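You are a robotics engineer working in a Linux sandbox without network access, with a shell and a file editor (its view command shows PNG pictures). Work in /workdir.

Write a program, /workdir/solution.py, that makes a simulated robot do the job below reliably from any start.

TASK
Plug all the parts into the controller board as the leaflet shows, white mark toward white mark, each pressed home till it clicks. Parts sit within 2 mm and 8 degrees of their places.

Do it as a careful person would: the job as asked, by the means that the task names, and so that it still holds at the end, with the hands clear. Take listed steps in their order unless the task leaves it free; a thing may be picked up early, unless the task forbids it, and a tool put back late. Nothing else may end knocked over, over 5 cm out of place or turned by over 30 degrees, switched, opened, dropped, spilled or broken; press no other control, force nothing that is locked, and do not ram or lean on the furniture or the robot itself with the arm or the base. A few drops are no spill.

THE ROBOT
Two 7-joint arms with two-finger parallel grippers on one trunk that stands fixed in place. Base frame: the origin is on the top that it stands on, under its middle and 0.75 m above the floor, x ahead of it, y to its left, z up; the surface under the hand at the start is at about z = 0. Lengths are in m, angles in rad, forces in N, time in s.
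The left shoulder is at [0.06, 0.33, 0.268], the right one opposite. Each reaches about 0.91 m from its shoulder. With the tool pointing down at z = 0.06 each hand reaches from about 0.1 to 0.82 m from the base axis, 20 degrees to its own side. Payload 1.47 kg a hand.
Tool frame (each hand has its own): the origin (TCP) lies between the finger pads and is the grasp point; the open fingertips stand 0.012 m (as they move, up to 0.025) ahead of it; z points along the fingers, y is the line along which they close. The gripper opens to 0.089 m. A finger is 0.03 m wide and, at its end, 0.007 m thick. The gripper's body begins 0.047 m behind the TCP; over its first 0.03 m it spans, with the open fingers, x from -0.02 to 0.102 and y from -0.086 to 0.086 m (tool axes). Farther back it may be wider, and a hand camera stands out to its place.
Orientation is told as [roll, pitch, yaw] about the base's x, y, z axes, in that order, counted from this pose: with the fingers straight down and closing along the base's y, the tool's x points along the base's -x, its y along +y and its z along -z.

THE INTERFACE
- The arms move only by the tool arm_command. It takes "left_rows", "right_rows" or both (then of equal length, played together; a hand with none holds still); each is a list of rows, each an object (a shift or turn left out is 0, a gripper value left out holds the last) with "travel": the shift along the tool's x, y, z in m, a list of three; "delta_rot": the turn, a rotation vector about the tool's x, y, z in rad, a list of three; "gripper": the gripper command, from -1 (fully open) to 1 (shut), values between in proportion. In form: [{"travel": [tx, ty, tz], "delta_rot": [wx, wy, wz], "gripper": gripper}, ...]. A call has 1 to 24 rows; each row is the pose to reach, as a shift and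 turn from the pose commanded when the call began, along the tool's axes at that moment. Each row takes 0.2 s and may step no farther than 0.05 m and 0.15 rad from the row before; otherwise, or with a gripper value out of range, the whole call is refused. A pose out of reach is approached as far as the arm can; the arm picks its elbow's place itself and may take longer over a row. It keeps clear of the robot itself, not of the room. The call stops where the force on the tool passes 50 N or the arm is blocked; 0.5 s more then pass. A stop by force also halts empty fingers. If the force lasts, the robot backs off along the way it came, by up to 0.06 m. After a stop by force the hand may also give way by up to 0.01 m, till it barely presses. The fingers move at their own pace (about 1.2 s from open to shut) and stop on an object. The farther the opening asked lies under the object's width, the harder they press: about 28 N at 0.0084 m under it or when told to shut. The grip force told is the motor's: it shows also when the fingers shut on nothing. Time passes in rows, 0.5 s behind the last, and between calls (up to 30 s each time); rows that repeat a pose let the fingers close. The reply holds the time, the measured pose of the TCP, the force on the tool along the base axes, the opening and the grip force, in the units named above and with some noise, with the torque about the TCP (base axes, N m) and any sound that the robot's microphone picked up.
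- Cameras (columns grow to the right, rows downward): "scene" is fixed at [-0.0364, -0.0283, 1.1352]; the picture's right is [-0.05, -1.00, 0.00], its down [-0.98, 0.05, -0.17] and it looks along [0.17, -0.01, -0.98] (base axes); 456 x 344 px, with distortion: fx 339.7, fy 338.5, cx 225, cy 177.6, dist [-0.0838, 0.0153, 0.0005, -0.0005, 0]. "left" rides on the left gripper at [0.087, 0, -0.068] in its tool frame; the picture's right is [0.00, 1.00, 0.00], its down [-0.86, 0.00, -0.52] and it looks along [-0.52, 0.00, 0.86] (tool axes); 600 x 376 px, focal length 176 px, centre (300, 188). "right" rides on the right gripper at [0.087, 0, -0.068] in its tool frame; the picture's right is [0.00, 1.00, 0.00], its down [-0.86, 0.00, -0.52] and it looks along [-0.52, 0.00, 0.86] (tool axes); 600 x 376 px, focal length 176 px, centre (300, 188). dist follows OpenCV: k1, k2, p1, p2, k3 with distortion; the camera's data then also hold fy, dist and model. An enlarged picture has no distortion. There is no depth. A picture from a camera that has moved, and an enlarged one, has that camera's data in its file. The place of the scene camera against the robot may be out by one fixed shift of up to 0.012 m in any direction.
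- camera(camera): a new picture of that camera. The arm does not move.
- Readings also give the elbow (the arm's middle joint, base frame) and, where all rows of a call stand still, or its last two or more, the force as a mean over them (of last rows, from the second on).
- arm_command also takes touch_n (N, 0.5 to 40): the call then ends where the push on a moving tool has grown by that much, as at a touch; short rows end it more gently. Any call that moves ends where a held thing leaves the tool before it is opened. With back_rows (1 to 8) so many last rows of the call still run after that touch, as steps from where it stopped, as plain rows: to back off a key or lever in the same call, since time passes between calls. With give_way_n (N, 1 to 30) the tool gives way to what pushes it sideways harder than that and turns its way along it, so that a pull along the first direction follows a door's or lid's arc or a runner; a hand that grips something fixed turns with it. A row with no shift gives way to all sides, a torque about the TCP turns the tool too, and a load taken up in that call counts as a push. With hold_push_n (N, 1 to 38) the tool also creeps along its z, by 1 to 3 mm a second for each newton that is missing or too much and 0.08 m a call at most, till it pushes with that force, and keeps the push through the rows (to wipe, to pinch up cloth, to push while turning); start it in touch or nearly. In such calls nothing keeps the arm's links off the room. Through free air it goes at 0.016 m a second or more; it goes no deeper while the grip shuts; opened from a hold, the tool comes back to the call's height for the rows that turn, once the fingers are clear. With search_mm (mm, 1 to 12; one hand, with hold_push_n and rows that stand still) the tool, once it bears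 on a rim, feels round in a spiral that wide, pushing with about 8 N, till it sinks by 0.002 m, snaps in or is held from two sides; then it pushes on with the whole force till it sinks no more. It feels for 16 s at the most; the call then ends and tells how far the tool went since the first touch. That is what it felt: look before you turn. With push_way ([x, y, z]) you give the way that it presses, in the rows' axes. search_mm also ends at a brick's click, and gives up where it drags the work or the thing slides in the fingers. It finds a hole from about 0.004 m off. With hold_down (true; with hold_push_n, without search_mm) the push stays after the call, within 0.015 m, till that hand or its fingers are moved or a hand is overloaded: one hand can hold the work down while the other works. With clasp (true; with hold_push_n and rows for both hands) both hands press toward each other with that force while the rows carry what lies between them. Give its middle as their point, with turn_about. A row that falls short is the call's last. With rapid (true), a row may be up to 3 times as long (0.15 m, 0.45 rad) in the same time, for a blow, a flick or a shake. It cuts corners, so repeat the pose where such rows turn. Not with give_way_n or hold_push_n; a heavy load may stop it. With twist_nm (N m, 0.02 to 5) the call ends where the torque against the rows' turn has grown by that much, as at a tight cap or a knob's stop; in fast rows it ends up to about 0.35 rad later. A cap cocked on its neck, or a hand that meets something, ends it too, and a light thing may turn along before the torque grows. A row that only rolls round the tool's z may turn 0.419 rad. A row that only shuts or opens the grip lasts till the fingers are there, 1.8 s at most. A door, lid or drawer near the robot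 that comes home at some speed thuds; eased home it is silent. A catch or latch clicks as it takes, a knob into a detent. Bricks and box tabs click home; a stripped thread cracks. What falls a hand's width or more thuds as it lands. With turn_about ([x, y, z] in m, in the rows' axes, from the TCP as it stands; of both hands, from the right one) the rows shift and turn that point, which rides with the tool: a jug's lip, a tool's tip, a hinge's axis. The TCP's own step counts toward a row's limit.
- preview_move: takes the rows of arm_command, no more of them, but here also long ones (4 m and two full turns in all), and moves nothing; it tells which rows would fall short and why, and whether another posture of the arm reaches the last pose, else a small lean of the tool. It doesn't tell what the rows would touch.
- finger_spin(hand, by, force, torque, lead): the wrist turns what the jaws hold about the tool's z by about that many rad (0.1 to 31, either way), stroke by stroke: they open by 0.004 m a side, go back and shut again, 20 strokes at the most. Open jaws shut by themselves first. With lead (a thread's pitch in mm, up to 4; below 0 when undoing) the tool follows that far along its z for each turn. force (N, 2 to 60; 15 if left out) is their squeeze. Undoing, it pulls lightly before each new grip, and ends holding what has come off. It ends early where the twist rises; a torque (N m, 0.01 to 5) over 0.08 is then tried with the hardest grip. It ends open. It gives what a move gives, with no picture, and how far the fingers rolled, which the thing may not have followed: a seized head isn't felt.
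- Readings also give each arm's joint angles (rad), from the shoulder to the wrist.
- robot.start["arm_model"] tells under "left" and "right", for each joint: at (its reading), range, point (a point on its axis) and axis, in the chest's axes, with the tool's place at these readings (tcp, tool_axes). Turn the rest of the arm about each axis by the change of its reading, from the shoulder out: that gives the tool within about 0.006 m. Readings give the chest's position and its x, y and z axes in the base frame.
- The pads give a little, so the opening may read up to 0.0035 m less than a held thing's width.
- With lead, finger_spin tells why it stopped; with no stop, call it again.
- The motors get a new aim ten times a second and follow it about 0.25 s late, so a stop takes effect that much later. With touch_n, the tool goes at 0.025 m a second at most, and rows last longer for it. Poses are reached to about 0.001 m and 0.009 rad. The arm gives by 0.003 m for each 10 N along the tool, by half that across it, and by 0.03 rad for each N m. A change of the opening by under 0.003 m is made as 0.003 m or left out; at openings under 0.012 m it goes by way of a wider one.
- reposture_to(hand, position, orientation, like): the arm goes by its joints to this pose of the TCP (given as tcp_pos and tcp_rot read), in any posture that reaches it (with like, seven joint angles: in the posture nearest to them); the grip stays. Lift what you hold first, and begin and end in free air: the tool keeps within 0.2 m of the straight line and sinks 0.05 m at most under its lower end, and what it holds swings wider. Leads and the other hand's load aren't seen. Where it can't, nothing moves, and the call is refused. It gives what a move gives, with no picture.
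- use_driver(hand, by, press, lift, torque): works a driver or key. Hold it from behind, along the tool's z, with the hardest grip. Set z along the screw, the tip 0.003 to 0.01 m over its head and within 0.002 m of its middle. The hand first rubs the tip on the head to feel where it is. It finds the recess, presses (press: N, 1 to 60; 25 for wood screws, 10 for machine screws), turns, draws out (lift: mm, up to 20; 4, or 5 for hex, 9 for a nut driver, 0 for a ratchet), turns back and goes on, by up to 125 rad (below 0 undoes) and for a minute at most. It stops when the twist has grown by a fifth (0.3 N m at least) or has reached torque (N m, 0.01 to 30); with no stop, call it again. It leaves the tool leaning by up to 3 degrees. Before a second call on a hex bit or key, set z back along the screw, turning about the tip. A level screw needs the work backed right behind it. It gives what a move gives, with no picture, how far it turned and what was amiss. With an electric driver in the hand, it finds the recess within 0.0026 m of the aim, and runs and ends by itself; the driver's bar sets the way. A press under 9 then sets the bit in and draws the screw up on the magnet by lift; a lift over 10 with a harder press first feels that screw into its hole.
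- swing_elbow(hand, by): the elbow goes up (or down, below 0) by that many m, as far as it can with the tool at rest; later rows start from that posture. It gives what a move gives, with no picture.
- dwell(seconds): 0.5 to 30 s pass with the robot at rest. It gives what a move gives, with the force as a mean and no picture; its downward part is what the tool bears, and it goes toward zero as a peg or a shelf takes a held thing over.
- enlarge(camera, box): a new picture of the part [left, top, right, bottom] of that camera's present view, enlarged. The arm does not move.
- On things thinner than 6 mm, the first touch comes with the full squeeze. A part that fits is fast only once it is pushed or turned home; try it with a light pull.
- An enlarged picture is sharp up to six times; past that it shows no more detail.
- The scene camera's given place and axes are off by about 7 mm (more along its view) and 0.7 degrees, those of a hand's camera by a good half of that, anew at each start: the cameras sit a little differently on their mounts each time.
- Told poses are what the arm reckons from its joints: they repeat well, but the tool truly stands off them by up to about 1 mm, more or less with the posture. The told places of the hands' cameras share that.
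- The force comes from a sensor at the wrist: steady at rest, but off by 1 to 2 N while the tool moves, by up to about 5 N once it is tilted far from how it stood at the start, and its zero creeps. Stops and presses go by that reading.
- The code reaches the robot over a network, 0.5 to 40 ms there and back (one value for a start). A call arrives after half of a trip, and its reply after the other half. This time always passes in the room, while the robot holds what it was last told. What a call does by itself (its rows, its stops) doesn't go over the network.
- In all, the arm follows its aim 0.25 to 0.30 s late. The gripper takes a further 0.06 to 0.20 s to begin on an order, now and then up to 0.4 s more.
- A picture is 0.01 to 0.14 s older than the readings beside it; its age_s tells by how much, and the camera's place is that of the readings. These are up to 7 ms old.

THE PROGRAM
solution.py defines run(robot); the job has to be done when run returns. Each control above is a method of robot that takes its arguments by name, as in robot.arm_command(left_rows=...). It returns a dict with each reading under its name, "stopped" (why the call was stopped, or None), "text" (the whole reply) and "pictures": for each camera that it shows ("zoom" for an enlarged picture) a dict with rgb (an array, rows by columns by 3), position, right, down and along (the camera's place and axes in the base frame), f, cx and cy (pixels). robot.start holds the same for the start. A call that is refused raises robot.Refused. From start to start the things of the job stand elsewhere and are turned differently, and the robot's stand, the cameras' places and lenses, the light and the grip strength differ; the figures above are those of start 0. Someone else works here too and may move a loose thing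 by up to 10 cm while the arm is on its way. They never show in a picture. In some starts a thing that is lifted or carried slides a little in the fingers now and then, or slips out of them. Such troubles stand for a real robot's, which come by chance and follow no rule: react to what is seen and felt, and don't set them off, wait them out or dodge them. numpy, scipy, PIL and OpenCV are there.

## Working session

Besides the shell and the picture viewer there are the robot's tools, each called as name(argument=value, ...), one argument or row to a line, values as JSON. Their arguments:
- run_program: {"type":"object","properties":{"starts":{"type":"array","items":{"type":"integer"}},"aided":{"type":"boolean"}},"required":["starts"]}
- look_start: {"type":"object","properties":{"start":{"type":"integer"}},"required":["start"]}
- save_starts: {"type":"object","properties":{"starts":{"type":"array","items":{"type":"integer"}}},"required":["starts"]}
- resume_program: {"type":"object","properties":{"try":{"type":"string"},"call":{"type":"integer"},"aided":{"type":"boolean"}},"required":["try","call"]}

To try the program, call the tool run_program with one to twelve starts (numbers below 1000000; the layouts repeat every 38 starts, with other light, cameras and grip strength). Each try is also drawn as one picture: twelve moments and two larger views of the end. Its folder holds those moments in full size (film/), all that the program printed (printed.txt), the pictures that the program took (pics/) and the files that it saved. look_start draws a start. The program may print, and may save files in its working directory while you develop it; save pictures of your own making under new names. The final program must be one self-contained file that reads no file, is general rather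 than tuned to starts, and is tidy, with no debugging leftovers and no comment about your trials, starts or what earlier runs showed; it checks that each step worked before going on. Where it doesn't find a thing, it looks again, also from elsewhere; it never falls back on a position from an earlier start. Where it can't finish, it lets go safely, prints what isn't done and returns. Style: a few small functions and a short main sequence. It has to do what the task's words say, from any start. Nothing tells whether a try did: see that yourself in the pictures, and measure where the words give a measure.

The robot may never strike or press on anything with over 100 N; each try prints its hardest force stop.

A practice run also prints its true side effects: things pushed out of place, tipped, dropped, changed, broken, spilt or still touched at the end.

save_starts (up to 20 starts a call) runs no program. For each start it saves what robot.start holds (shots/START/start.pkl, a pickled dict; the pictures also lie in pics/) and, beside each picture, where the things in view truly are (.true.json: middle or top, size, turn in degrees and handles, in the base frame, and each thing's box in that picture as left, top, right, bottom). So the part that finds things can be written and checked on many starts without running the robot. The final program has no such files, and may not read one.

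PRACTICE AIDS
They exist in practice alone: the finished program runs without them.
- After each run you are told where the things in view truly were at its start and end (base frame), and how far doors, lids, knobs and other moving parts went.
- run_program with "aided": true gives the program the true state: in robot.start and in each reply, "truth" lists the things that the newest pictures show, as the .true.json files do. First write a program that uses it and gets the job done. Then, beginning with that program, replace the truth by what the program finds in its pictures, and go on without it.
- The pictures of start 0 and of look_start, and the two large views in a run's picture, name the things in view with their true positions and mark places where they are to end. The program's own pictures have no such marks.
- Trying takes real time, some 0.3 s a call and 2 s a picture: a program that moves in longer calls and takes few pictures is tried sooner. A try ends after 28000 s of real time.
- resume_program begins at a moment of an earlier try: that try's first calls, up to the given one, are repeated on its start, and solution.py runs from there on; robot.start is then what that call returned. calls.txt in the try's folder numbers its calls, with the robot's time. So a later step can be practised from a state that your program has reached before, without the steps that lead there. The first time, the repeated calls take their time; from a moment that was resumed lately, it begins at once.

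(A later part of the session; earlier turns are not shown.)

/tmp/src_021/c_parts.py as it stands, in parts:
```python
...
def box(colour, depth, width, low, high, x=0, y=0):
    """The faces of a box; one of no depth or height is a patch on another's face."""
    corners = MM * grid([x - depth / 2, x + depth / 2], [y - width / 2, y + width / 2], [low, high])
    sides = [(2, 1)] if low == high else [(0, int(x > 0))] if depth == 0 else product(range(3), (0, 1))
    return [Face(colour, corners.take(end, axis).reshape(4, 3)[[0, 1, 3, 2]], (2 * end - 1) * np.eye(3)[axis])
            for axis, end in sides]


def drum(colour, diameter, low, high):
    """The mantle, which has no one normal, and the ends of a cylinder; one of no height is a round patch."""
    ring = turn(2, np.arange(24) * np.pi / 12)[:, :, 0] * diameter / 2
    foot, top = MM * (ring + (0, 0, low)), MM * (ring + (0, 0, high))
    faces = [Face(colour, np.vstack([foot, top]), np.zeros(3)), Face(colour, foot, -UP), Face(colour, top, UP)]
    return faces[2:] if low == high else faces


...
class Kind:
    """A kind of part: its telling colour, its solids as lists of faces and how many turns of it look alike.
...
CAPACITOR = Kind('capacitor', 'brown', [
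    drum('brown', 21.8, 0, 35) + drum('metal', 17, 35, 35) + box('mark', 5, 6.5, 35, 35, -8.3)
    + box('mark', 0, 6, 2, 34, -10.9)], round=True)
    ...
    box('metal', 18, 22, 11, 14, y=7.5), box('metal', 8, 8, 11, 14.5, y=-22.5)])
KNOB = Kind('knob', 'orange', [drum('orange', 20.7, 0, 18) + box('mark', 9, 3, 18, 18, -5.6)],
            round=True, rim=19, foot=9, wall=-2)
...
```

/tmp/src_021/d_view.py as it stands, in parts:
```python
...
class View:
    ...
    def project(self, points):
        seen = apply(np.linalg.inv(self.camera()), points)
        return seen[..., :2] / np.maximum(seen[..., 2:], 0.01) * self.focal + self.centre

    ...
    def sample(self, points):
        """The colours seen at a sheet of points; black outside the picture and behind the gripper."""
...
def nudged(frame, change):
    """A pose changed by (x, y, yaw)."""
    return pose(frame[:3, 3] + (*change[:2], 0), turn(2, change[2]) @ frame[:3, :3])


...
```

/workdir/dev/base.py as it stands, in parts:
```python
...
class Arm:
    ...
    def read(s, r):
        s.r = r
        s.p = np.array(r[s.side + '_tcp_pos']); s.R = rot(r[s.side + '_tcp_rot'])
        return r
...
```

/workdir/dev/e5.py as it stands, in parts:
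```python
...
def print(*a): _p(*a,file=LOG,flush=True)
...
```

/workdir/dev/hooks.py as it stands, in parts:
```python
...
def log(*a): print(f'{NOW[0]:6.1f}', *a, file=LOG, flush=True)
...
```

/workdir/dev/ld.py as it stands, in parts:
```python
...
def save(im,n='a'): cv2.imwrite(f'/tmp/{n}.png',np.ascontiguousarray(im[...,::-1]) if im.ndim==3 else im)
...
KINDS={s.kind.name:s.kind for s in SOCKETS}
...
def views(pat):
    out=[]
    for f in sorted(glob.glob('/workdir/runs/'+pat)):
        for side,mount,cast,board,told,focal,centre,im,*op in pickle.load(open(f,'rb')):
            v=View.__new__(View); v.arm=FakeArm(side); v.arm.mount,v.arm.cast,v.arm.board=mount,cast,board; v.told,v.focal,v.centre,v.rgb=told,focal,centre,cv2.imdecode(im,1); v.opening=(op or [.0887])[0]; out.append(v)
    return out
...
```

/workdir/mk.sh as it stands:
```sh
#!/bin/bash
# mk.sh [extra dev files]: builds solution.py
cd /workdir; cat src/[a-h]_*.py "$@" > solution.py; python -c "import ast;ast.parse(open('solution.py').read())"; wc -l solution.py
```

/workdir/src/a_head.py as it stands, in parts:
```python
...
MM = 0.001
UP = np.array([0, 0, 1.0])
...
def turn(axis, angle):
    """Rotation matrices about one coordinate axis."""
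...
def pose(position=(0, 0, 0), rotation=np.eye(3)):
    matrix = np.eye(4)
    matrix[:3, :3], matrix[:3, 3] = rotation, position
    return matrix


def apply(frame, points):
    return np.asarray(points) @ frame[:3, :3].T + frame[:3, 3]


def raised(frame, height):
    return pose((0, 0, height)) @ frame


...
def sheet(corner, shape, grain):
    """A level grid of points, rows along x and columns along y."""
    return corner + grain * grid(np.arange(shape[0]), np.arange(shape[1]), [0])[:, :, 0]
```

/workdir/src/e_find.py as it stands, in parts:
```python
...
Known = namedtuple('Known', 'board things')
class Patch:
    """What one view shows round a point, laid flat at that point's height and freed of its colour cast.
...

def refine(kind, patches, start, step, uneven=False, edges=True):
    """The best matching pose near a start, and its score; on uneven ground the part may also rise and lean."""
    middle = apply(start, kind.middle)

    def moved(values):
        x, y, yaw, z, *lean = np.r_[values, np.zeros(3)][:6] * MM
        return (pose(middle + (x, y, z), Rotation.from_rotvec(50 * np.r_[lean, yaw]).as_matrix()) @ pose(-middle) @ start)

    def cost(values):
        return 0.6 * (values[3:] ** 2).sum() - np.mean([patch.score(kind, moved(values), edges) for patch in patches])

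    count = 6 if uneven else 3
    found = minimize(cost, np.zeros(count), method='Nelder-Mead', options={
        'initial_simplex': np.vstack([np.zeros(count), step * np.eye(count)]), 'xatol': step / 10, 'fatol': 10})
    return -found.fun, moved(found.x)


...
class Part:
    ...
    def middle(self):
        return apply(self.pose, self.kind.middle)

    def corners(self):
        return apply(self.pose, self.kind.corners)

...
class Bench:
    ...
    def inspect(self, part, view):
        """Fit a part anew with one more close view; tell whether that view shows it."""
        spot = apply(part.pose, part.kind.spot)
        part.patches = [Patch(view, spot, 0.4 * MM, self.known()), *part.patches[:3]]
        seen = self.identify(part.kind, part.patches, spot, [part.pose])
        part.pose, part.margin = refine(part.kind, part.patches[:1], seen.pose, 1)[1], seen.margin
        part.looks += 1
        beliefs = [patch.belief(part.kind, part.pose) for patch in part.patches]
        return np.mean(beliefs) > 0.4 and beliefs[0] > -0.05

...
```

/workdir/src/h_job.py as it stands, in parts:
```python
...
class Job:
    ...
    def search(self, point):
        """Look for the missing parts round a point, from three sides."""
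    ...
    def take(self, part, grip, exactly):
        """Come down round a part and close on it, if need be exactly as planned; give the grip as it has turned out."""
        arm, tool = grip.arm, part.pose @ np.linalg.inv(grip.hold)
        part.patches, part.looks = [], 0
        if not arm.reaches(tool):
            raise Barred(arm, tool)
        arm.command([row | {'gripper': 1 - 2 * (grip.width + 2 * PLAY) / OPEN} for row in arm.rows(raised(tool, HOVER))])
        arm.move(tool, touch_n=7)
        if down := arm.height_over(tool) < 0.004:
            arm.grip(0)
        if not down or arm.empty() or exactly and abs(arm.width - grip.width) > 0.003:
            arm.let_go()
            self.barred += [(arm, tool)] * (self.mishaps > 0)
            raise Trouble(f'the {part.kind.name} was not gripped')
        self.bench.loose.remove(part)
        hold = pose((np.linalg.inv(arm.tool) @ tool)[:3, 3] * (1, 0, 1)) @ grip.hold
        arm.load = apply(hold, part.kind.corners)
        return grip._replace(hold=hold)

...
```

```bash
cd /workdir && sed -i 's/abs(arm.width - grip.width) > 0.003/abs(arm.width - grip.width) > 0.0022/' src/h_job.py && cat > dev/t_yaw.py <<'EOF'
exec(open('/workdir/dev/ld.py').read())
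import re
def samples():
    out=[]
    for f in sorted(glob.glob('/workdir/runs/0[12]*/log.txt')):
        for l in open(f):
            m=re.search(r'INSPECT v(\d+) \S+ True (capacitor|knob) \[([^\]]*)\] tilt [0-3] dir (-?\d+) .*TRUE (smoothing|orange).* err \[([^\]]*)\] yaw (\S+) tilt 0',l)
            if m and np.linalg.norm(np.array(m[6].split(),float))<4:
                run=f.split('/')[-2]; k=KINDS[m[2]]; mid=np.array(m[3].split(),float)*MM
                out.append((run,int(m[1]),k,pose(mid-k.middle,turn(2,np.radians(int(m[4])))),float(m[7])+90))
    return out
def yaw_of(T): return np.degrees(np.arctan2(T[1,0],T[0,0]))
def err(T,y): return (yaw_of(T)-y+180)%360-180
S=samples()
EOF
cat > /tmp/t.py <<'EOF'
exec(open('/workdir/dev/t_yaw.py').read())
print(len(S))
for k in (CAPACITOR,KNOB):
    e=np.array([err(T,y) for r,n,kk,T,y in S if kk is k]); print(k.name,len(e),np.sort(e).round(0))
ims=[]
sel=sorted(S,key=lambda s:-abs(err(s[3],s[4])))
sel=[s for s in sel if s[2] is KNOB][:12]+[s for s in sel if s[2] is CAPACITOR][:12]
for r,n,k,T,y in sel:
    v=views(f'{r}/v{n:03}_part.pkl')[0]
    top=raised(pose(T[:3,3],turn(2,np.radians(y))),k.size[2])
    im=v.sample(apply(top,sheet(np.array([-.016,-.016,0]),(214,214),.00015))).copy()
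    im[107,::4]=(255,0,255); im[::4,107]=(255,0,255)
    cv2.putText(im,f'{r[1:3]}{r[9:]} {err(T,y):.0f}',(2,14),0,.5,(0,0,255)); ims.append(im)
save(np.vstack([np.hstack(ims[i:i+6]) for i in range(0,24,6)]))
EOF
timeout 200 python /tmp/t.py
```

```text
164
capacitor 143 [-4. -3. -3. -3. -3. -2. -2. -2. -2. -2. -2. -1. -1. -1. -1. -1. -1. -1. -1. -1. -1. -1. -1. -1. -1. -1. -1. -1. -1. -1. -1.  0.  0.  0.  0.  0.  0.  0.  0.  0.  0.  0.
  0.  0.  0.  0.  0.  0.  0.  0.  0.  0.  0.  0.  0.  0.  0.  0.  0.  0.  0.  0.  0.  0.  0.  0.  0.  0.  1.  1.  1.  1.  1.  1.  1.  1.  1.  1.  1.  1.  1.  1.  1.  1.
  1.  1.  1.  1.  1.  1.  1.  1.  1.  1.  1.  1.  1.  1.  1.  1.  1.  1.  1.  1.  2.  2.  2.  2.  2.  2.  2.  2.  2.  2.  2.  2.  2.  2.  2.  2.  2.  2.  2.  2.  2.  2.
  2.  2.  2.  2.  3.  3.  3.  3.  3.  3.  3.  3.  3.  3.  3.  4. 13.]
knob 21 [-4. -4. -2. -2. -2. -1.  0.  0.  0.  0.  1.  1.  2.  2.  2.  3.  3.  5.  5.  5.  6.]
```

View /tmp/a.png

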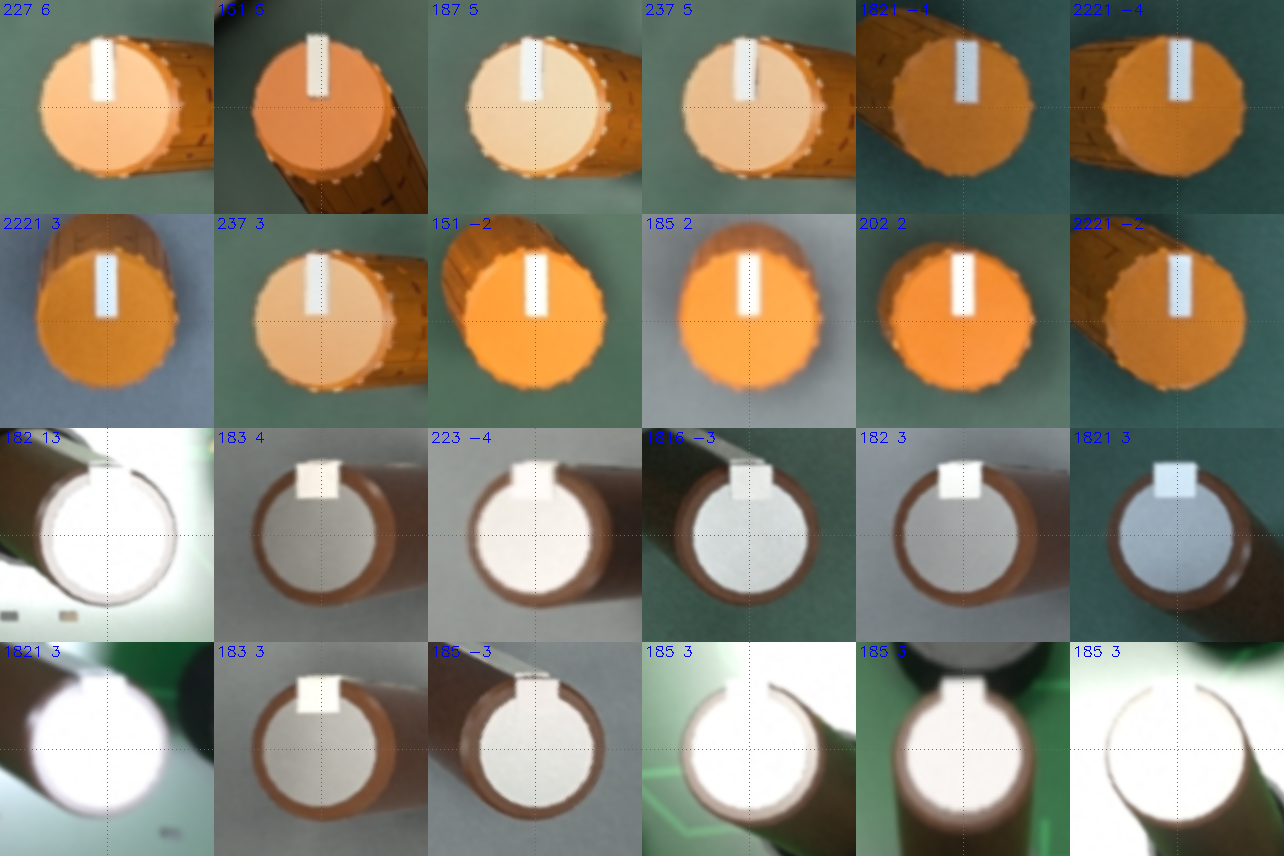

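```bash
cd /workdir && cat > /tmp/t.py <<'EOF'
exec(open('/workdir/dev/t_yaw.py').read())
V=[views(f'{r}/v{n:03}_part.pkl')[0] for r,n,k,T,y in S]
KN=Known(pose((9,9,0)),[])
def test(name,k,k2,grain,size=.06):
    e=[]
    for v,(r,n,kk,T,y) in zip(V,S):
        if kk is k:
            P=cache.get((r,n,grain))
            if P is None: P=cache[r,n,grain]=Patch(v,apply(T,k.spot),grain,KN,(size,size)); P.scores; P.looks=P.rgb=None
            e.append(err(refine(k2,[P],T,1)[1],y))
    e=np.array(e); print(name,grain,'rms %.2f'%np.sqrt((np.clip(e,-6,6)**2).mean()),np.sort(np.abs(e))[-8:].round(1),flush=True)
cache={}
for g in (.0004,.0002):
  for top,mk in ((18,18),(18,18.6),(18,19.2),(18.5,19.2),(18.5,20)):
    test(f'knob {top} {mk}',KNOB,Kind('knob','orange',[drum('orange',20.7,0,top)+box('mark',9,3,mk,mk,-5.6)],round=True),g)
cache={}
for top,me,mk in ((35,35,35),(35,35,35.6),(35,35.5,36),(35,35.5,36.6),(34.5,35.5,36.2)):
    test(f'cap {top} {me} {mk}',CAPACITOR,Kind('c','brown',[drum('brown',21.8,0,top)+drum('metal',17,me,me)+box('mark',5,6.5,mk,mk,-8.3)+box('mark',0,6,2,34,-10.9)],round=True),.0004)
EOF
timeout 550 python /tmp/t.py
```

```text
knob 18 18 0.0004 rms 3.22 [2.8 3.7 4.3 4.4 4.9 5.  6.7 7. ]
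knob 18 18.6 0.0004 rms 2.03 [2.2 2.5 2.6 2.7 2.9 3.  3.4 4.2]
knob 18 19.2 0.0004 rms 2.08 [1.6 2.2 2.3 2.4 2.7 3.  3.3 6.5]
knob 18.5 19.2 0.0004 rms 2.34 [2.4 2.6 2.6 2.6 3.4 3.5 3.9 5.4]
knob 18.5 20 0.0004 rms 2.38 [2.1 2.3 2.7 2.8 2.9 3.3 3.7 7.8]
knob 18 18 0.0002 rms 3.55 [4.5 4.8 4.9 5.  5.  5.4 6.2 6.3]
knob 18 18.6 0.0002 rms 1.91 [2.6 2.7 2.7 2.7 2.8 2.8 3.3 3.6]
knob 18 19.2 0.0002 rms 1.79 [1.4 1.8 1.8 2.  2.6 3.5 3.5 3.8]
knob 18.5 19.2 0.0002 rms 1.52 [1.2 1.2 1.4 1.5 1.7 3.1 3.4 3.6]
knob 18.5 20 0.0002 rms 2.58 [2.2 2.8 3.3 3.4 3.8 4.5 4.9 5.4]
cap 35 35 35 0.0004 rms 1.70 [ 3.4  3.5  3.7  3.8  4.   4.   4.3 13.2]
cap 35 35 35.6 0.0004 rms 1.35 [ 2.7  3.5  3.5  3.6  3.8  4.   4.  13.4]
cap 35 35.5 36 0.0004 rms 1.31 [ 2.5  2.5  2.5  2.9  3.3  3.6  5.  13.2]
cap 35 35.5 36.6 0.0004 rms 1.69 [ 3.1  3.3  3.6  3.7  3.7  3.9  5.6 13.1]
cap 34.5 35.5 36.2 0.0004 rms 1.58 [ 2.9  3.   3.   3.1  3.2  3.8  4.9 13.6]
```

```bash
cd /workdir && cat > /tmp/t.py <<'EOF'
exec(open('/workdir/dev/t_yaw.py').read())
from scipy.ndimage import map_coordinates
V=[views(f'{r}/v{n:03}_part.pkl')[0] for r,n,k,T,y in S]
def straighten(kind, view, placed, d=.3):
    inner, outer, weights = [], [], []
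    for face in kind.faces:
        if face.colour in ('mark', 'metal') and face.normal[2] > 0:
            for a, b in zip(face.corners, np.roll(face.corners, 1, axis=0)):
                n = np.cross(b - a, UP); n /= np.linalg.norm(n); n *= np.sign(n @ (a - face.corners.mean(0)))
                p = np.linspace(a, b, int(np.linalg.norm(b - a) / (0.3 * MM)) + 2)[1:-1]
                inner.append(p - d * MM * n); outer.append(p + d * MM * n)
    pts = np.array([np.vstack(inner), np.vstack(outer)])
    light = np.sqrt(cv2.GaussianBlur(np.float32(view.rgb.min(2)), (0, 0), 0.7))
    def cost(v):
        px = view.project(apply(nudged(placed, v * (MM, MM, 0.1)), pts))
        a = map_coordinates(light, [px[..., 1], px[..., 0]], order=1)
        return np.clip(a[1] - a[0], -CL, 0).sum()
    r = minimize(cost, np.zeros(3), method='Nelder-Mead', options={'initial_simplex': np.vstack([np.zeros(3), .4 * np.eye(3)]), 'xatol': .02, 'fatol': 1})
    return nudged(placed, r.x * (MM, MM, 0.1))
def test(name,k,k2,d):
    e=np.array([err(straighten(k2,v,T,d),y) for v,(r,n,kk,T,y) in zip(V,S) if kk is k]); print(name,d,CL,'rms %.2f'%np.sqrt((np.clip(e,-6,6)**2).mean()),np.sort(np.abs(e))[-8:].round(1),flush=True)
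for CL in (99,2):
 for d in (.3,.5):
  for w in (3,3.3):
    test(f'knob {w}',KNOB,Kind('knob','orange',[drum('orange',20.7,0,18)+box('mark',9,w,19,19,-5.6)],round=True),d)
  for top,me,mk in ((35,35.5,36),(35,35.5,36.3),(35,35.5,35.8)):
    test(f'cap {top} {me} {mk}',CAPACITOR,Kind('c','brown',[drum('brown',21.8,0,top)+drum('metal',17,me,me)+box('mark',5,6.5,mk,mk,-8.3)+box('mark',0,6,2,34,-10.9)],round=True),d)
EOF
timeout 550 python /tmp/t.py
```

```text
knob 3 0.3 99 rms 0.77 [0.8 0.8 0.8 0.8 0.9 1.4 1.5 1.6]
knob 3.3 0.3 99 rms 1.08 [0.8 0.8 0.8 1.  1.3 1.4 2.5 3.1]
cap 35 35.5 36 0.3 99 rms 1.18 [ 1.5  1.5  1.9  2.1  5.1 10.3 29.9 30.3]
cap 35 35.5 36.3 0.3 99 rms 1.53 [ 2.4  2.4  2.5  2.7  4.9 11.3 13.3 30.6]
cap 35 35.5 35.8 0.3 99 rms 1.13 [ 1.1  1.1  1.7  1.9  9.9 10.9 29.6 81.3]
knob 3 0.5 99 rms 0.97 [0.9 0.9 1.2 1.3 1.6 1.7 1.8 2.1]
knob 3.3 0.5 99 rms 0.99 [0.7 0.7 0.7 0.8 1.7 1.7 1.7 2.7]
cap 35 35.5 36 0.5 99 rms 1.26 [ 1.5  2.5  3.   3.7 10.5 11.  29.8 79.2]
cap 35 35.5 36.3 0.5 99 rms 1.67 [ 2.6  2.8  3.7  8.2 11.6 11.8 12.3 30.5]
cap 35 35.5 35.8 0.5 99 rms 1.23 [ 1.1  2.5  3.7  4.5  9.6 10.4 29.5 79.2]
knob 3 0.3 2 rms 1.42 [1.  1.7 2.  2.  2.3 2.3 2.7 2.8]
knob 3.3 0.3 2 rms 1.46 [1.7 1.9 2.  2.1 2.1 2.1 2.2 2.5]
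cap 35 35.5 36 0.3 2 rms 1.28 [ 1.7  2.   2.1  2.2  9.2 13.3 13.9 16.3]
cap 35 35.5 36.3 0.3 2 rms 1.32 [ 2.3  2.3  2.5  2.8  3.7 10.4 14.2 14.6]
cap 35 35.5 35.8 0.3 2 rms 1.17 [ 2.   2.2  2.2  2.3  3.   3.4 13.3 29.5]
knob 3 0.5 2 rms 1.87 [2.  2.  2.  2.  2.5 2.7 3.  5.1]
knob 3.3 0.5 2 rms 1.78 [2.  2.  2.  2.  2.6 2.7 3.  3.1]
cap 35 35.5 36 0.5 2 rms 1.68 [ 3.5  3.6  8.4 10.1 10.4 13.  18.3 69.7]
cap 35 35.5 36.3 0.5 2 rms 1.67 [ 2.7  3.4  3.8 11.3 11.4 13.2 13.7 15.2]
cap 35 35.5 35.8 0.5 2 rms 1.70 [ 3.4  4.1  6.3  8.   9.  10.  10.8 17.6]
```

```bash
cd /workdir && cat > /tmp/t.py <<'EOF'
exec(open('/workdir/dev/t_yaw.py').read())
from scipy.ndimage import map_coordinates
V=[views(f'{r}/v{n:03}_part.pkl')[0] for r,n,k,T,y in S]
def straighten(kind, view, placed, d=.3):
    inner, outer, weights = [], [], []
    for face in kind.faces:
        if face.colour in ('mark', 'metal') and face.normal[2] > 0:
            for a, b in zip(face.corners, np.roll(face.corners, 1, axis=0)):
                n = np.cross(b - a, UP); n /= np.linalg.norm(n); n *= np.sign(n @ (a - face.corners.mean(0)))
                p = np.linspace(a, b, int(np.linalg.norm(b - a) / (0.3 * MM)) + 2)[1:-1]
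                inner.append(p - d * MM * n); outer.append(p + d * MM * n)
    pts = np.array([np.vstack(inner), np.vstack(outer)])
    light = np.sqrt(cv2.GaussianBlur(np.float32(view.rgb.min(2)), (0, 0), 0.7))
    def cost(v):
        px = view.project(apply(nudged(placed, v * (MM, MM, 0.1)), pts))
        a = map_coordinates(light, [px[..., 1], px[..., 0]], order=1)
        return np.minimum(a[1] - a[0], 0).sum()
    r = minimize(cost, np.zeros(3), method='Nelder-Mead', options={'initial_simplex': np.vstack([np.zeros(3), .4 * np.eye(3)]), 'xatol': .02, 'fatol': 1})
    return nudged(placed, r.x * (MM, MM, 0.1)), min(cost(r.x + (0,0,s)) for s in (1.4,-1.4)) - r.fun, -r.fun
R=[]
K={KNOB:Kind('knob','orange',[drum('orange',20.7,0,18)+box('mark',9,3,19,19,-5.6)],round=True),CAPACITOR:Kind('c','brown',[drum('brown',21.8,0,35)+drum('metal',17,35.5,35.5)+box('mark',5,6.5,35.9,35.9,-8.3)+box('mark',0,6,2,34,-10.9)],round=True)}
for v,(r,n,k,T,y) in zip(V,S):
    P,m,tot=straighten(K[k],v,T); R.append((m,tot,r,n,k.name,err(T,y),err(P,y),np.linalg.norm(P[:3,3]-T[:3,3])*1e3))
for x in sorted(R)[:16]: print('%.0f %.0f %s %d %s %.0f %.1f shift %.1f'%x)
print()
for x in sorted(R,key=lambda x:-abs(x[6]))[:12]: print('%.0f %.0f %s %d %s %.0f %.1f shift %.1f'%x)
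print(np.percentile([x[0] for x in R],[5,10,25,50,75]))
EOF
timeout 550 python /tmp/t.py
```

```text
-7 229 018_start5 209 capacitor 1 -12.6 shift 2.2
-3 220 018_start5 138 capacitor 3 1.0 shift 2.6
8 60 018_start5 129 capacitor 1 0.4 shift 0.8
14 170 018_start2 74 capacitor 13 30.2 shift 0.5
15 113 018_start5 190 capacitor 3 0.6 shift 0.2
18 217 018_start5 106 capacitor 3 -0.2 shift 0.7
25 220 018_start21 126 capacitor 3 10.0 shift 1.9
35 163 018_start5 105 capacitor 1 0.4 shift 0.9
37 195 022_start3 314 capacitor 1 -0.8 shift 0.6
37 185 018_start2 77 capacitor -1 0.4 shift 0.3
38 134 022_start21 70 capacitor 2 1.7 shift 0.3
39 182 018_start5 137 capacitor 2 -0.9 shift 1.1
42 112 022_start7 54 capacitor 2 2.0 shift 0.4
44 333 022_start3 303 capacitor -1 0.8 shift 0.4
46 258 018_start5 189 capacitor 2 -0.4 shift 0.8
47 116 023_start7 5 capacitor -1 0.3 shift 0.2

14 170 018_start2 74 capacitor 13 30.2 shift 0.5
-7 229 018_start5 209 capacitor 1 -12.6 shift 2.2
25 220 018_start21 126 capacitor 3 10.0 shift 1.9
42 112 022_start7 54 capacitor 2 2.0 shift 0.4
38 134 022_start21 70 capacitor 2 1.7 shift 0.3
97 174 023_start7 10 knob 5 -1.6 shift 0.2
77 141 018_start7 76 knob 5 -1.5 shift 0.0
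114 214 018_start3 130 knob 1 1.4 shift 0.1
138 837 018_start7 52 capacitor 2 -1.2 shift 0.1
147 846 018_start7 55 capacitor 0 -1.1 shift 0.1
139 609 018_start5 214 capacitor 2 1.0 shift 0.1
-3 220 018_start5 138 capacitor 3 1.0 shift 2.6
[ 36.67  48.97  82.19 121.84 140.51]
```

```bash
cd /workdir && cat > /tmp/e2.py <<'EOF'
def rep(f,a,b):
    s=open(f).read(); assert s.count(a)==1,(f,a,s.count(a)); open(f,'w').write(s.replace(a,b))
f='/workdir/src/c_parts.py'
rep(f,"drum('metal', 17, 35, 35) + box('mark', 5, 6.5, 35, 35, -8.3)","drum('metal', 17, 35.5, 35.5) + box('mark', 5, 6.5, 35.9, 35.9, -8.3)")
rep(f,"box('mark', 9, 3, 18, 18, -5.6)","box('mark', 9, 3, 18.9, 18.9, -5.6)")
f='/workdir/src/e_find.py'
rep(f,'''def refine(kind, patches, start, step, uneven=False, edges=True):''','''def lowest(cost, count, step, enough):
    """The minimum of a function of so many values that lies near zero, sought in steps till the gain is small enough."""
    return minimize(cost, np.zeros(count), method='Nelder-Mead', options={
        'initial_simplex': step * np.eye(count + 1, count, -1), 'xatol': step / 10, 'fatol': enough})


def refine(kind, patches, start, step, uneven=False, edges=True):''')
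rep(f,'''    count = 6 if uneven else 3
    found = minimize(cost, np.zeros(count), method='Nelder-Mead', options={
        'initial_simplex': np.vstack([np.zeros(count), step * np.eye(count)]), 'xatol': step / 10, 'fatol': 10})
    return -found.fun, moved(found.x)
''','''    found = lowest(cost, 6 if uneven else 3, step, 10)
    return -found.fun, moved(found.x)


def aim_mark(kind, view, placed):
    """An upright round part's pose with the light patches on its top laid on a view's edges; None if its turn is unclear."""
    def cost(values):
        light = np.sqrt(view.sample(apply(nudged(placed, values * (MM, MM, 0.1)), pairs)).min(2), dtype=float)
        return -np.abs(np.diff(light)).sum()

    pairs = [point + 0.3 * MM * np.cross(end - start, [UP, -UP]) / np.linalg.norm(end - start)
             for colour, corners, normal in kind.faces if colour != kind.colour and normal[2] > 0
             for start, end in pairwise([*corners, corners[0]])
             for point in np.linspace(start, end, int(np.linalg.norm(end - start) / (0.3 * MM)))]
    found = lowest(cost, 3, 0.4, 1)
    if min(cost(found.x + (0, 0, yaw)) for yaw in (-1.4, 1.4)) > found.fun + 35:
        return nudged(placed, found.x * (MM, MM, 0.1))
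''')
rep(f,'''        part.looks += 1
''','''        if part.kind in (CAPACITOR, KNOB) and part.pose[2, 2] > 0.9:
            aimed = aim_mark(part.kind, view, part.pose)
            part.pose, part.margin = (part.pose, 0) if aimed is None else (aimed, part.margin)
        part.looks += 1
''')
EOF
python /tmp/e2.py; cat > /tmp/t.py <<'EOF'
exec(open('/workdir/dev/t_yaw.py').read())
R=[]; t=0
for r,n,k,T,y in S:
    v=views(f'{r}/v{n:03}_part.pkl')[0]; T[2,3]+=k.middle[2]-{KNOB:.009,CAPACITOR:.0175}[k]
    T=refine(k,[Patch(v,apply(T,k.spot),.0004,Known(pose((9,9,0)),[]),(.06,.06))],T,1)[1]
    t-=time.time(); P=aim_mark(k,v,T); t+=time.time(); R.append((r,n,k.name,err(T,y),np.nan if P is None else err(P,y)))
print(t/len(S))
for x in R:
    if not abs(x[4])<1.5: print('%s %d %s %.0f %.1f'%x)
EOF
timeout 550 python /tmp/t.py
```

```text
0.01975180753847448
018_start2 74 capacitor 13 nan
018_start21 126 capacitor 0 nan
018_start5 105 capacitor -1 nan
018_start5 106 capacitor 2 nan
018_start5 129 capacitor 4 nan
018_start5 138 capacitor 4 nan
018_start5 190 capacitor 2 nan
018_start5 209 capacitor 2 nan
022_start21 70 capacitor 2 1.9
022_start21 129 knob 3 3.0
022_start3 314 capacitor -1 nan
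022_start7 54 capacitor 3 nan
```

```bash
cd /workdir && cat dev/t_drop.py; ls runs/02*/survey*.pkl | head -40; ls runs/017*/survey*.pkl
```

```text
exec(open('dev/ld.py').read())
tiles=[]
for a in sys.argv[1:]:
    run,t=a.split(':'); V=views(f'{run}/survey{t}.pkl'); _,_,B,P,*S=pickle.load(open(f'runs/{run}/bench{t}.pkl','rb'))
    S=[SOCKETS[i] for i in sum(S,[])]; t0=time.time()
    b=Bench(*map_ground(V,B),B,S); b.seek(V)
    old=[Part(KINDS[k],T) for k,T in P]
    print(a,f'{time.time()-t0:.0f}s',len(b.loose),'old',len(old),'missing',[k.name for k in b.missing().elements()])
    for p in b.loose:
        odd=(b.fixed>b.ground)[cells(p.middle())] or not b.level[cells(p.middle())]
        if odd or not any(o.kind is p.kind and np.linalg.norm(o.middle()-p.middle())<.005 for o in old):
            pp=nearest_patches(V,p.middle(),b.known())
            print('   new',desc(p),np.array([x.belief(p.kind,p.pose) for x in pp]))
            W=sorted(V,key=lambda v:np.linalg.norm(v.camera()[:3,3]-p.middle()))[:2]
            im=np.hstack([overlay(v,p) for v in W]).copy(); cv2.putText(im,a[4:]+' '+p.kind.name,(2,12),0,.45,(255,255,0)); tiles.append(im)
    for o in old:
        if not any(o.kind is p.kind and np.linalg.norm(o.middle()-p.middle())<.005 for p in b.loose): print('   old',desc(o))
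while len(tiles)%4: tiles.append(0*tiles[0])
if tiles: save(np.vstack([np.hstack(tiles[i:i+4]) for i in range(0,len(tiles),4)]))
runs/020_start11/survey1194.pkl
runs/020_start11/survey1251.pkl
runs/020_start11/survey1313.pkl
runs/020_start11/survey1363.pkl
runs/020_start11/survey1417.pkl
runs/020_start11/survey1480.pkl
runs/020_start11/survey1535.pkl
runs/020_start11/survey1597.pkl
runs/020_start11/survey1660.pkl
runs/020_start11/survey1715.pkl
runs/020_start11/survey1773.pkl
runs/020_start11/survey1838.pkl
runs/020_start11/survey1893.pkl
runs/020_start11/survey2010.pkl
runs/020_start11/survey2280.pkl
runs/020_start11/survey2358.pkl
runs/020_start11/survey2595.pkl
runs/020_start11/survey2694.pkl
runs/020_start11/survey2797.pkl
runs/020_start11/survey3042.pkl
runs/020_start11/survey3098.pkl
runs/020_start11/survey3175.pkl
runs/020_start11/survey3230.pkl
runs/020_start11/survey48.pkl
runs/020_start11/survey529.pkl
runs/020_start11/survey773.pkl
runs/020_start11/survey903.pkl
runs/020_start2/survey65.pkl
runs/021_start21/survey1259.pkl
runs/021_start21/survey1546.pkl
runs/021_start21/survey1803.pkl
runs/021_start21/survey2075.pkl
runs/021_start21/survey59.pkl
runs/022_start21/survey308.pkl
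runs/022_start21/survey515.pkl
runs/022_start21/survey57.pkl
runs/022_start3/survey1159.pkl
runs/022_start3/survey1221.pkl
runs/022_start3/survey1468.pkl
runs/022_start3/survey1713.pkl
runs/017_start11/survey51.pkl
runs/017_start14/survey48.pkl
runs/017_start16/survey58.pkl
runs/017_start17/survey55.pkl
runs/017_start20/survey54.pkl
runs/017_start21/survey57.pkl
runs/017_start22/survey52.pkl
runs/017_start23/survey58.pkl
runs/017_start25/survey62.pkl
runs/017_start31/survey64.pkl
runs/017_start37/survey70.pkl
runs/017_start4/survey64.pkl
```

```bash
cd /workdir && A=$(for f in runs/017*/survey*.pkl; do d=$(basename $(dirname $f)); t=$(basename $f .pkl); echo -n "$d:${t#survey} "; done); set -- $A; (OMP_NUM_THREADS=1 timeout 500 python dev/t_drop.py ${@:1:6} > /tmp/o1 2>&1 &) ; OMP_NUM_THREADS=1 timeout 500 python dev/t_drop.py ${@:7:6} > /tmp/o2 2>&1; sleep 15; cat /tmp/o1 /tmp/o2
```

```text
017_start11:51 37s 17 old 16 missing []
   new display   [ 33.1 136.4   8.9] tilt 0 dir -144 up z m 625 [0.98 1.78 1.63]
   new yellow fu [433.6 -12.9   9.3] tilt 95 dir -12 up x m 298 [2.66 2.57 2.25]
   old yellow fu [435.2 -12.2   4.3] tilt 87 dir -14 up x m 0
017_start14:48 37s 17 old 17 missing []
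   new buzzer    [ 297.6 -252.    14.5] tilt 0 dir 4 up z m 119 [0.57 1.04 1.12]
   old buzzer    [356.   32.   26.1] tilt 161 dir -166 up z m 0
017_start16:58 35s 17 old 17 missing []
017_start17:55 39s 17 old 17 missing []
017_start20:54 36s 17 old 17 missing []
   new processor [  34.9 -120.5    7.2] tilt 0 dir 15 up z m 441 [1.74 1.95]
017_start21:57 36s 17 old 17 missing []
017_start22:52 37s 17 old 17 missing []
017_start23:58 38s 17 old 17 missing []
017_start25:62 37s 17 old 17 missing []
017_start31:64 39s 17 old 17 missing []
017_start37:70 37s 17 old 17 missing []
017_start4:64 34s 17 old 17 missing []
```

```bash
cd /workdir && ./mk.sh dev/hooks.py && wc -l solution.py && (nohup sh -c 'while true; do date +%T; free -m | sed -n 2p; uptime; sleep 120; done' > /tmp/mem.log 2>&1 &)
```

```text
1638 solution.py
1638 solution.py
```

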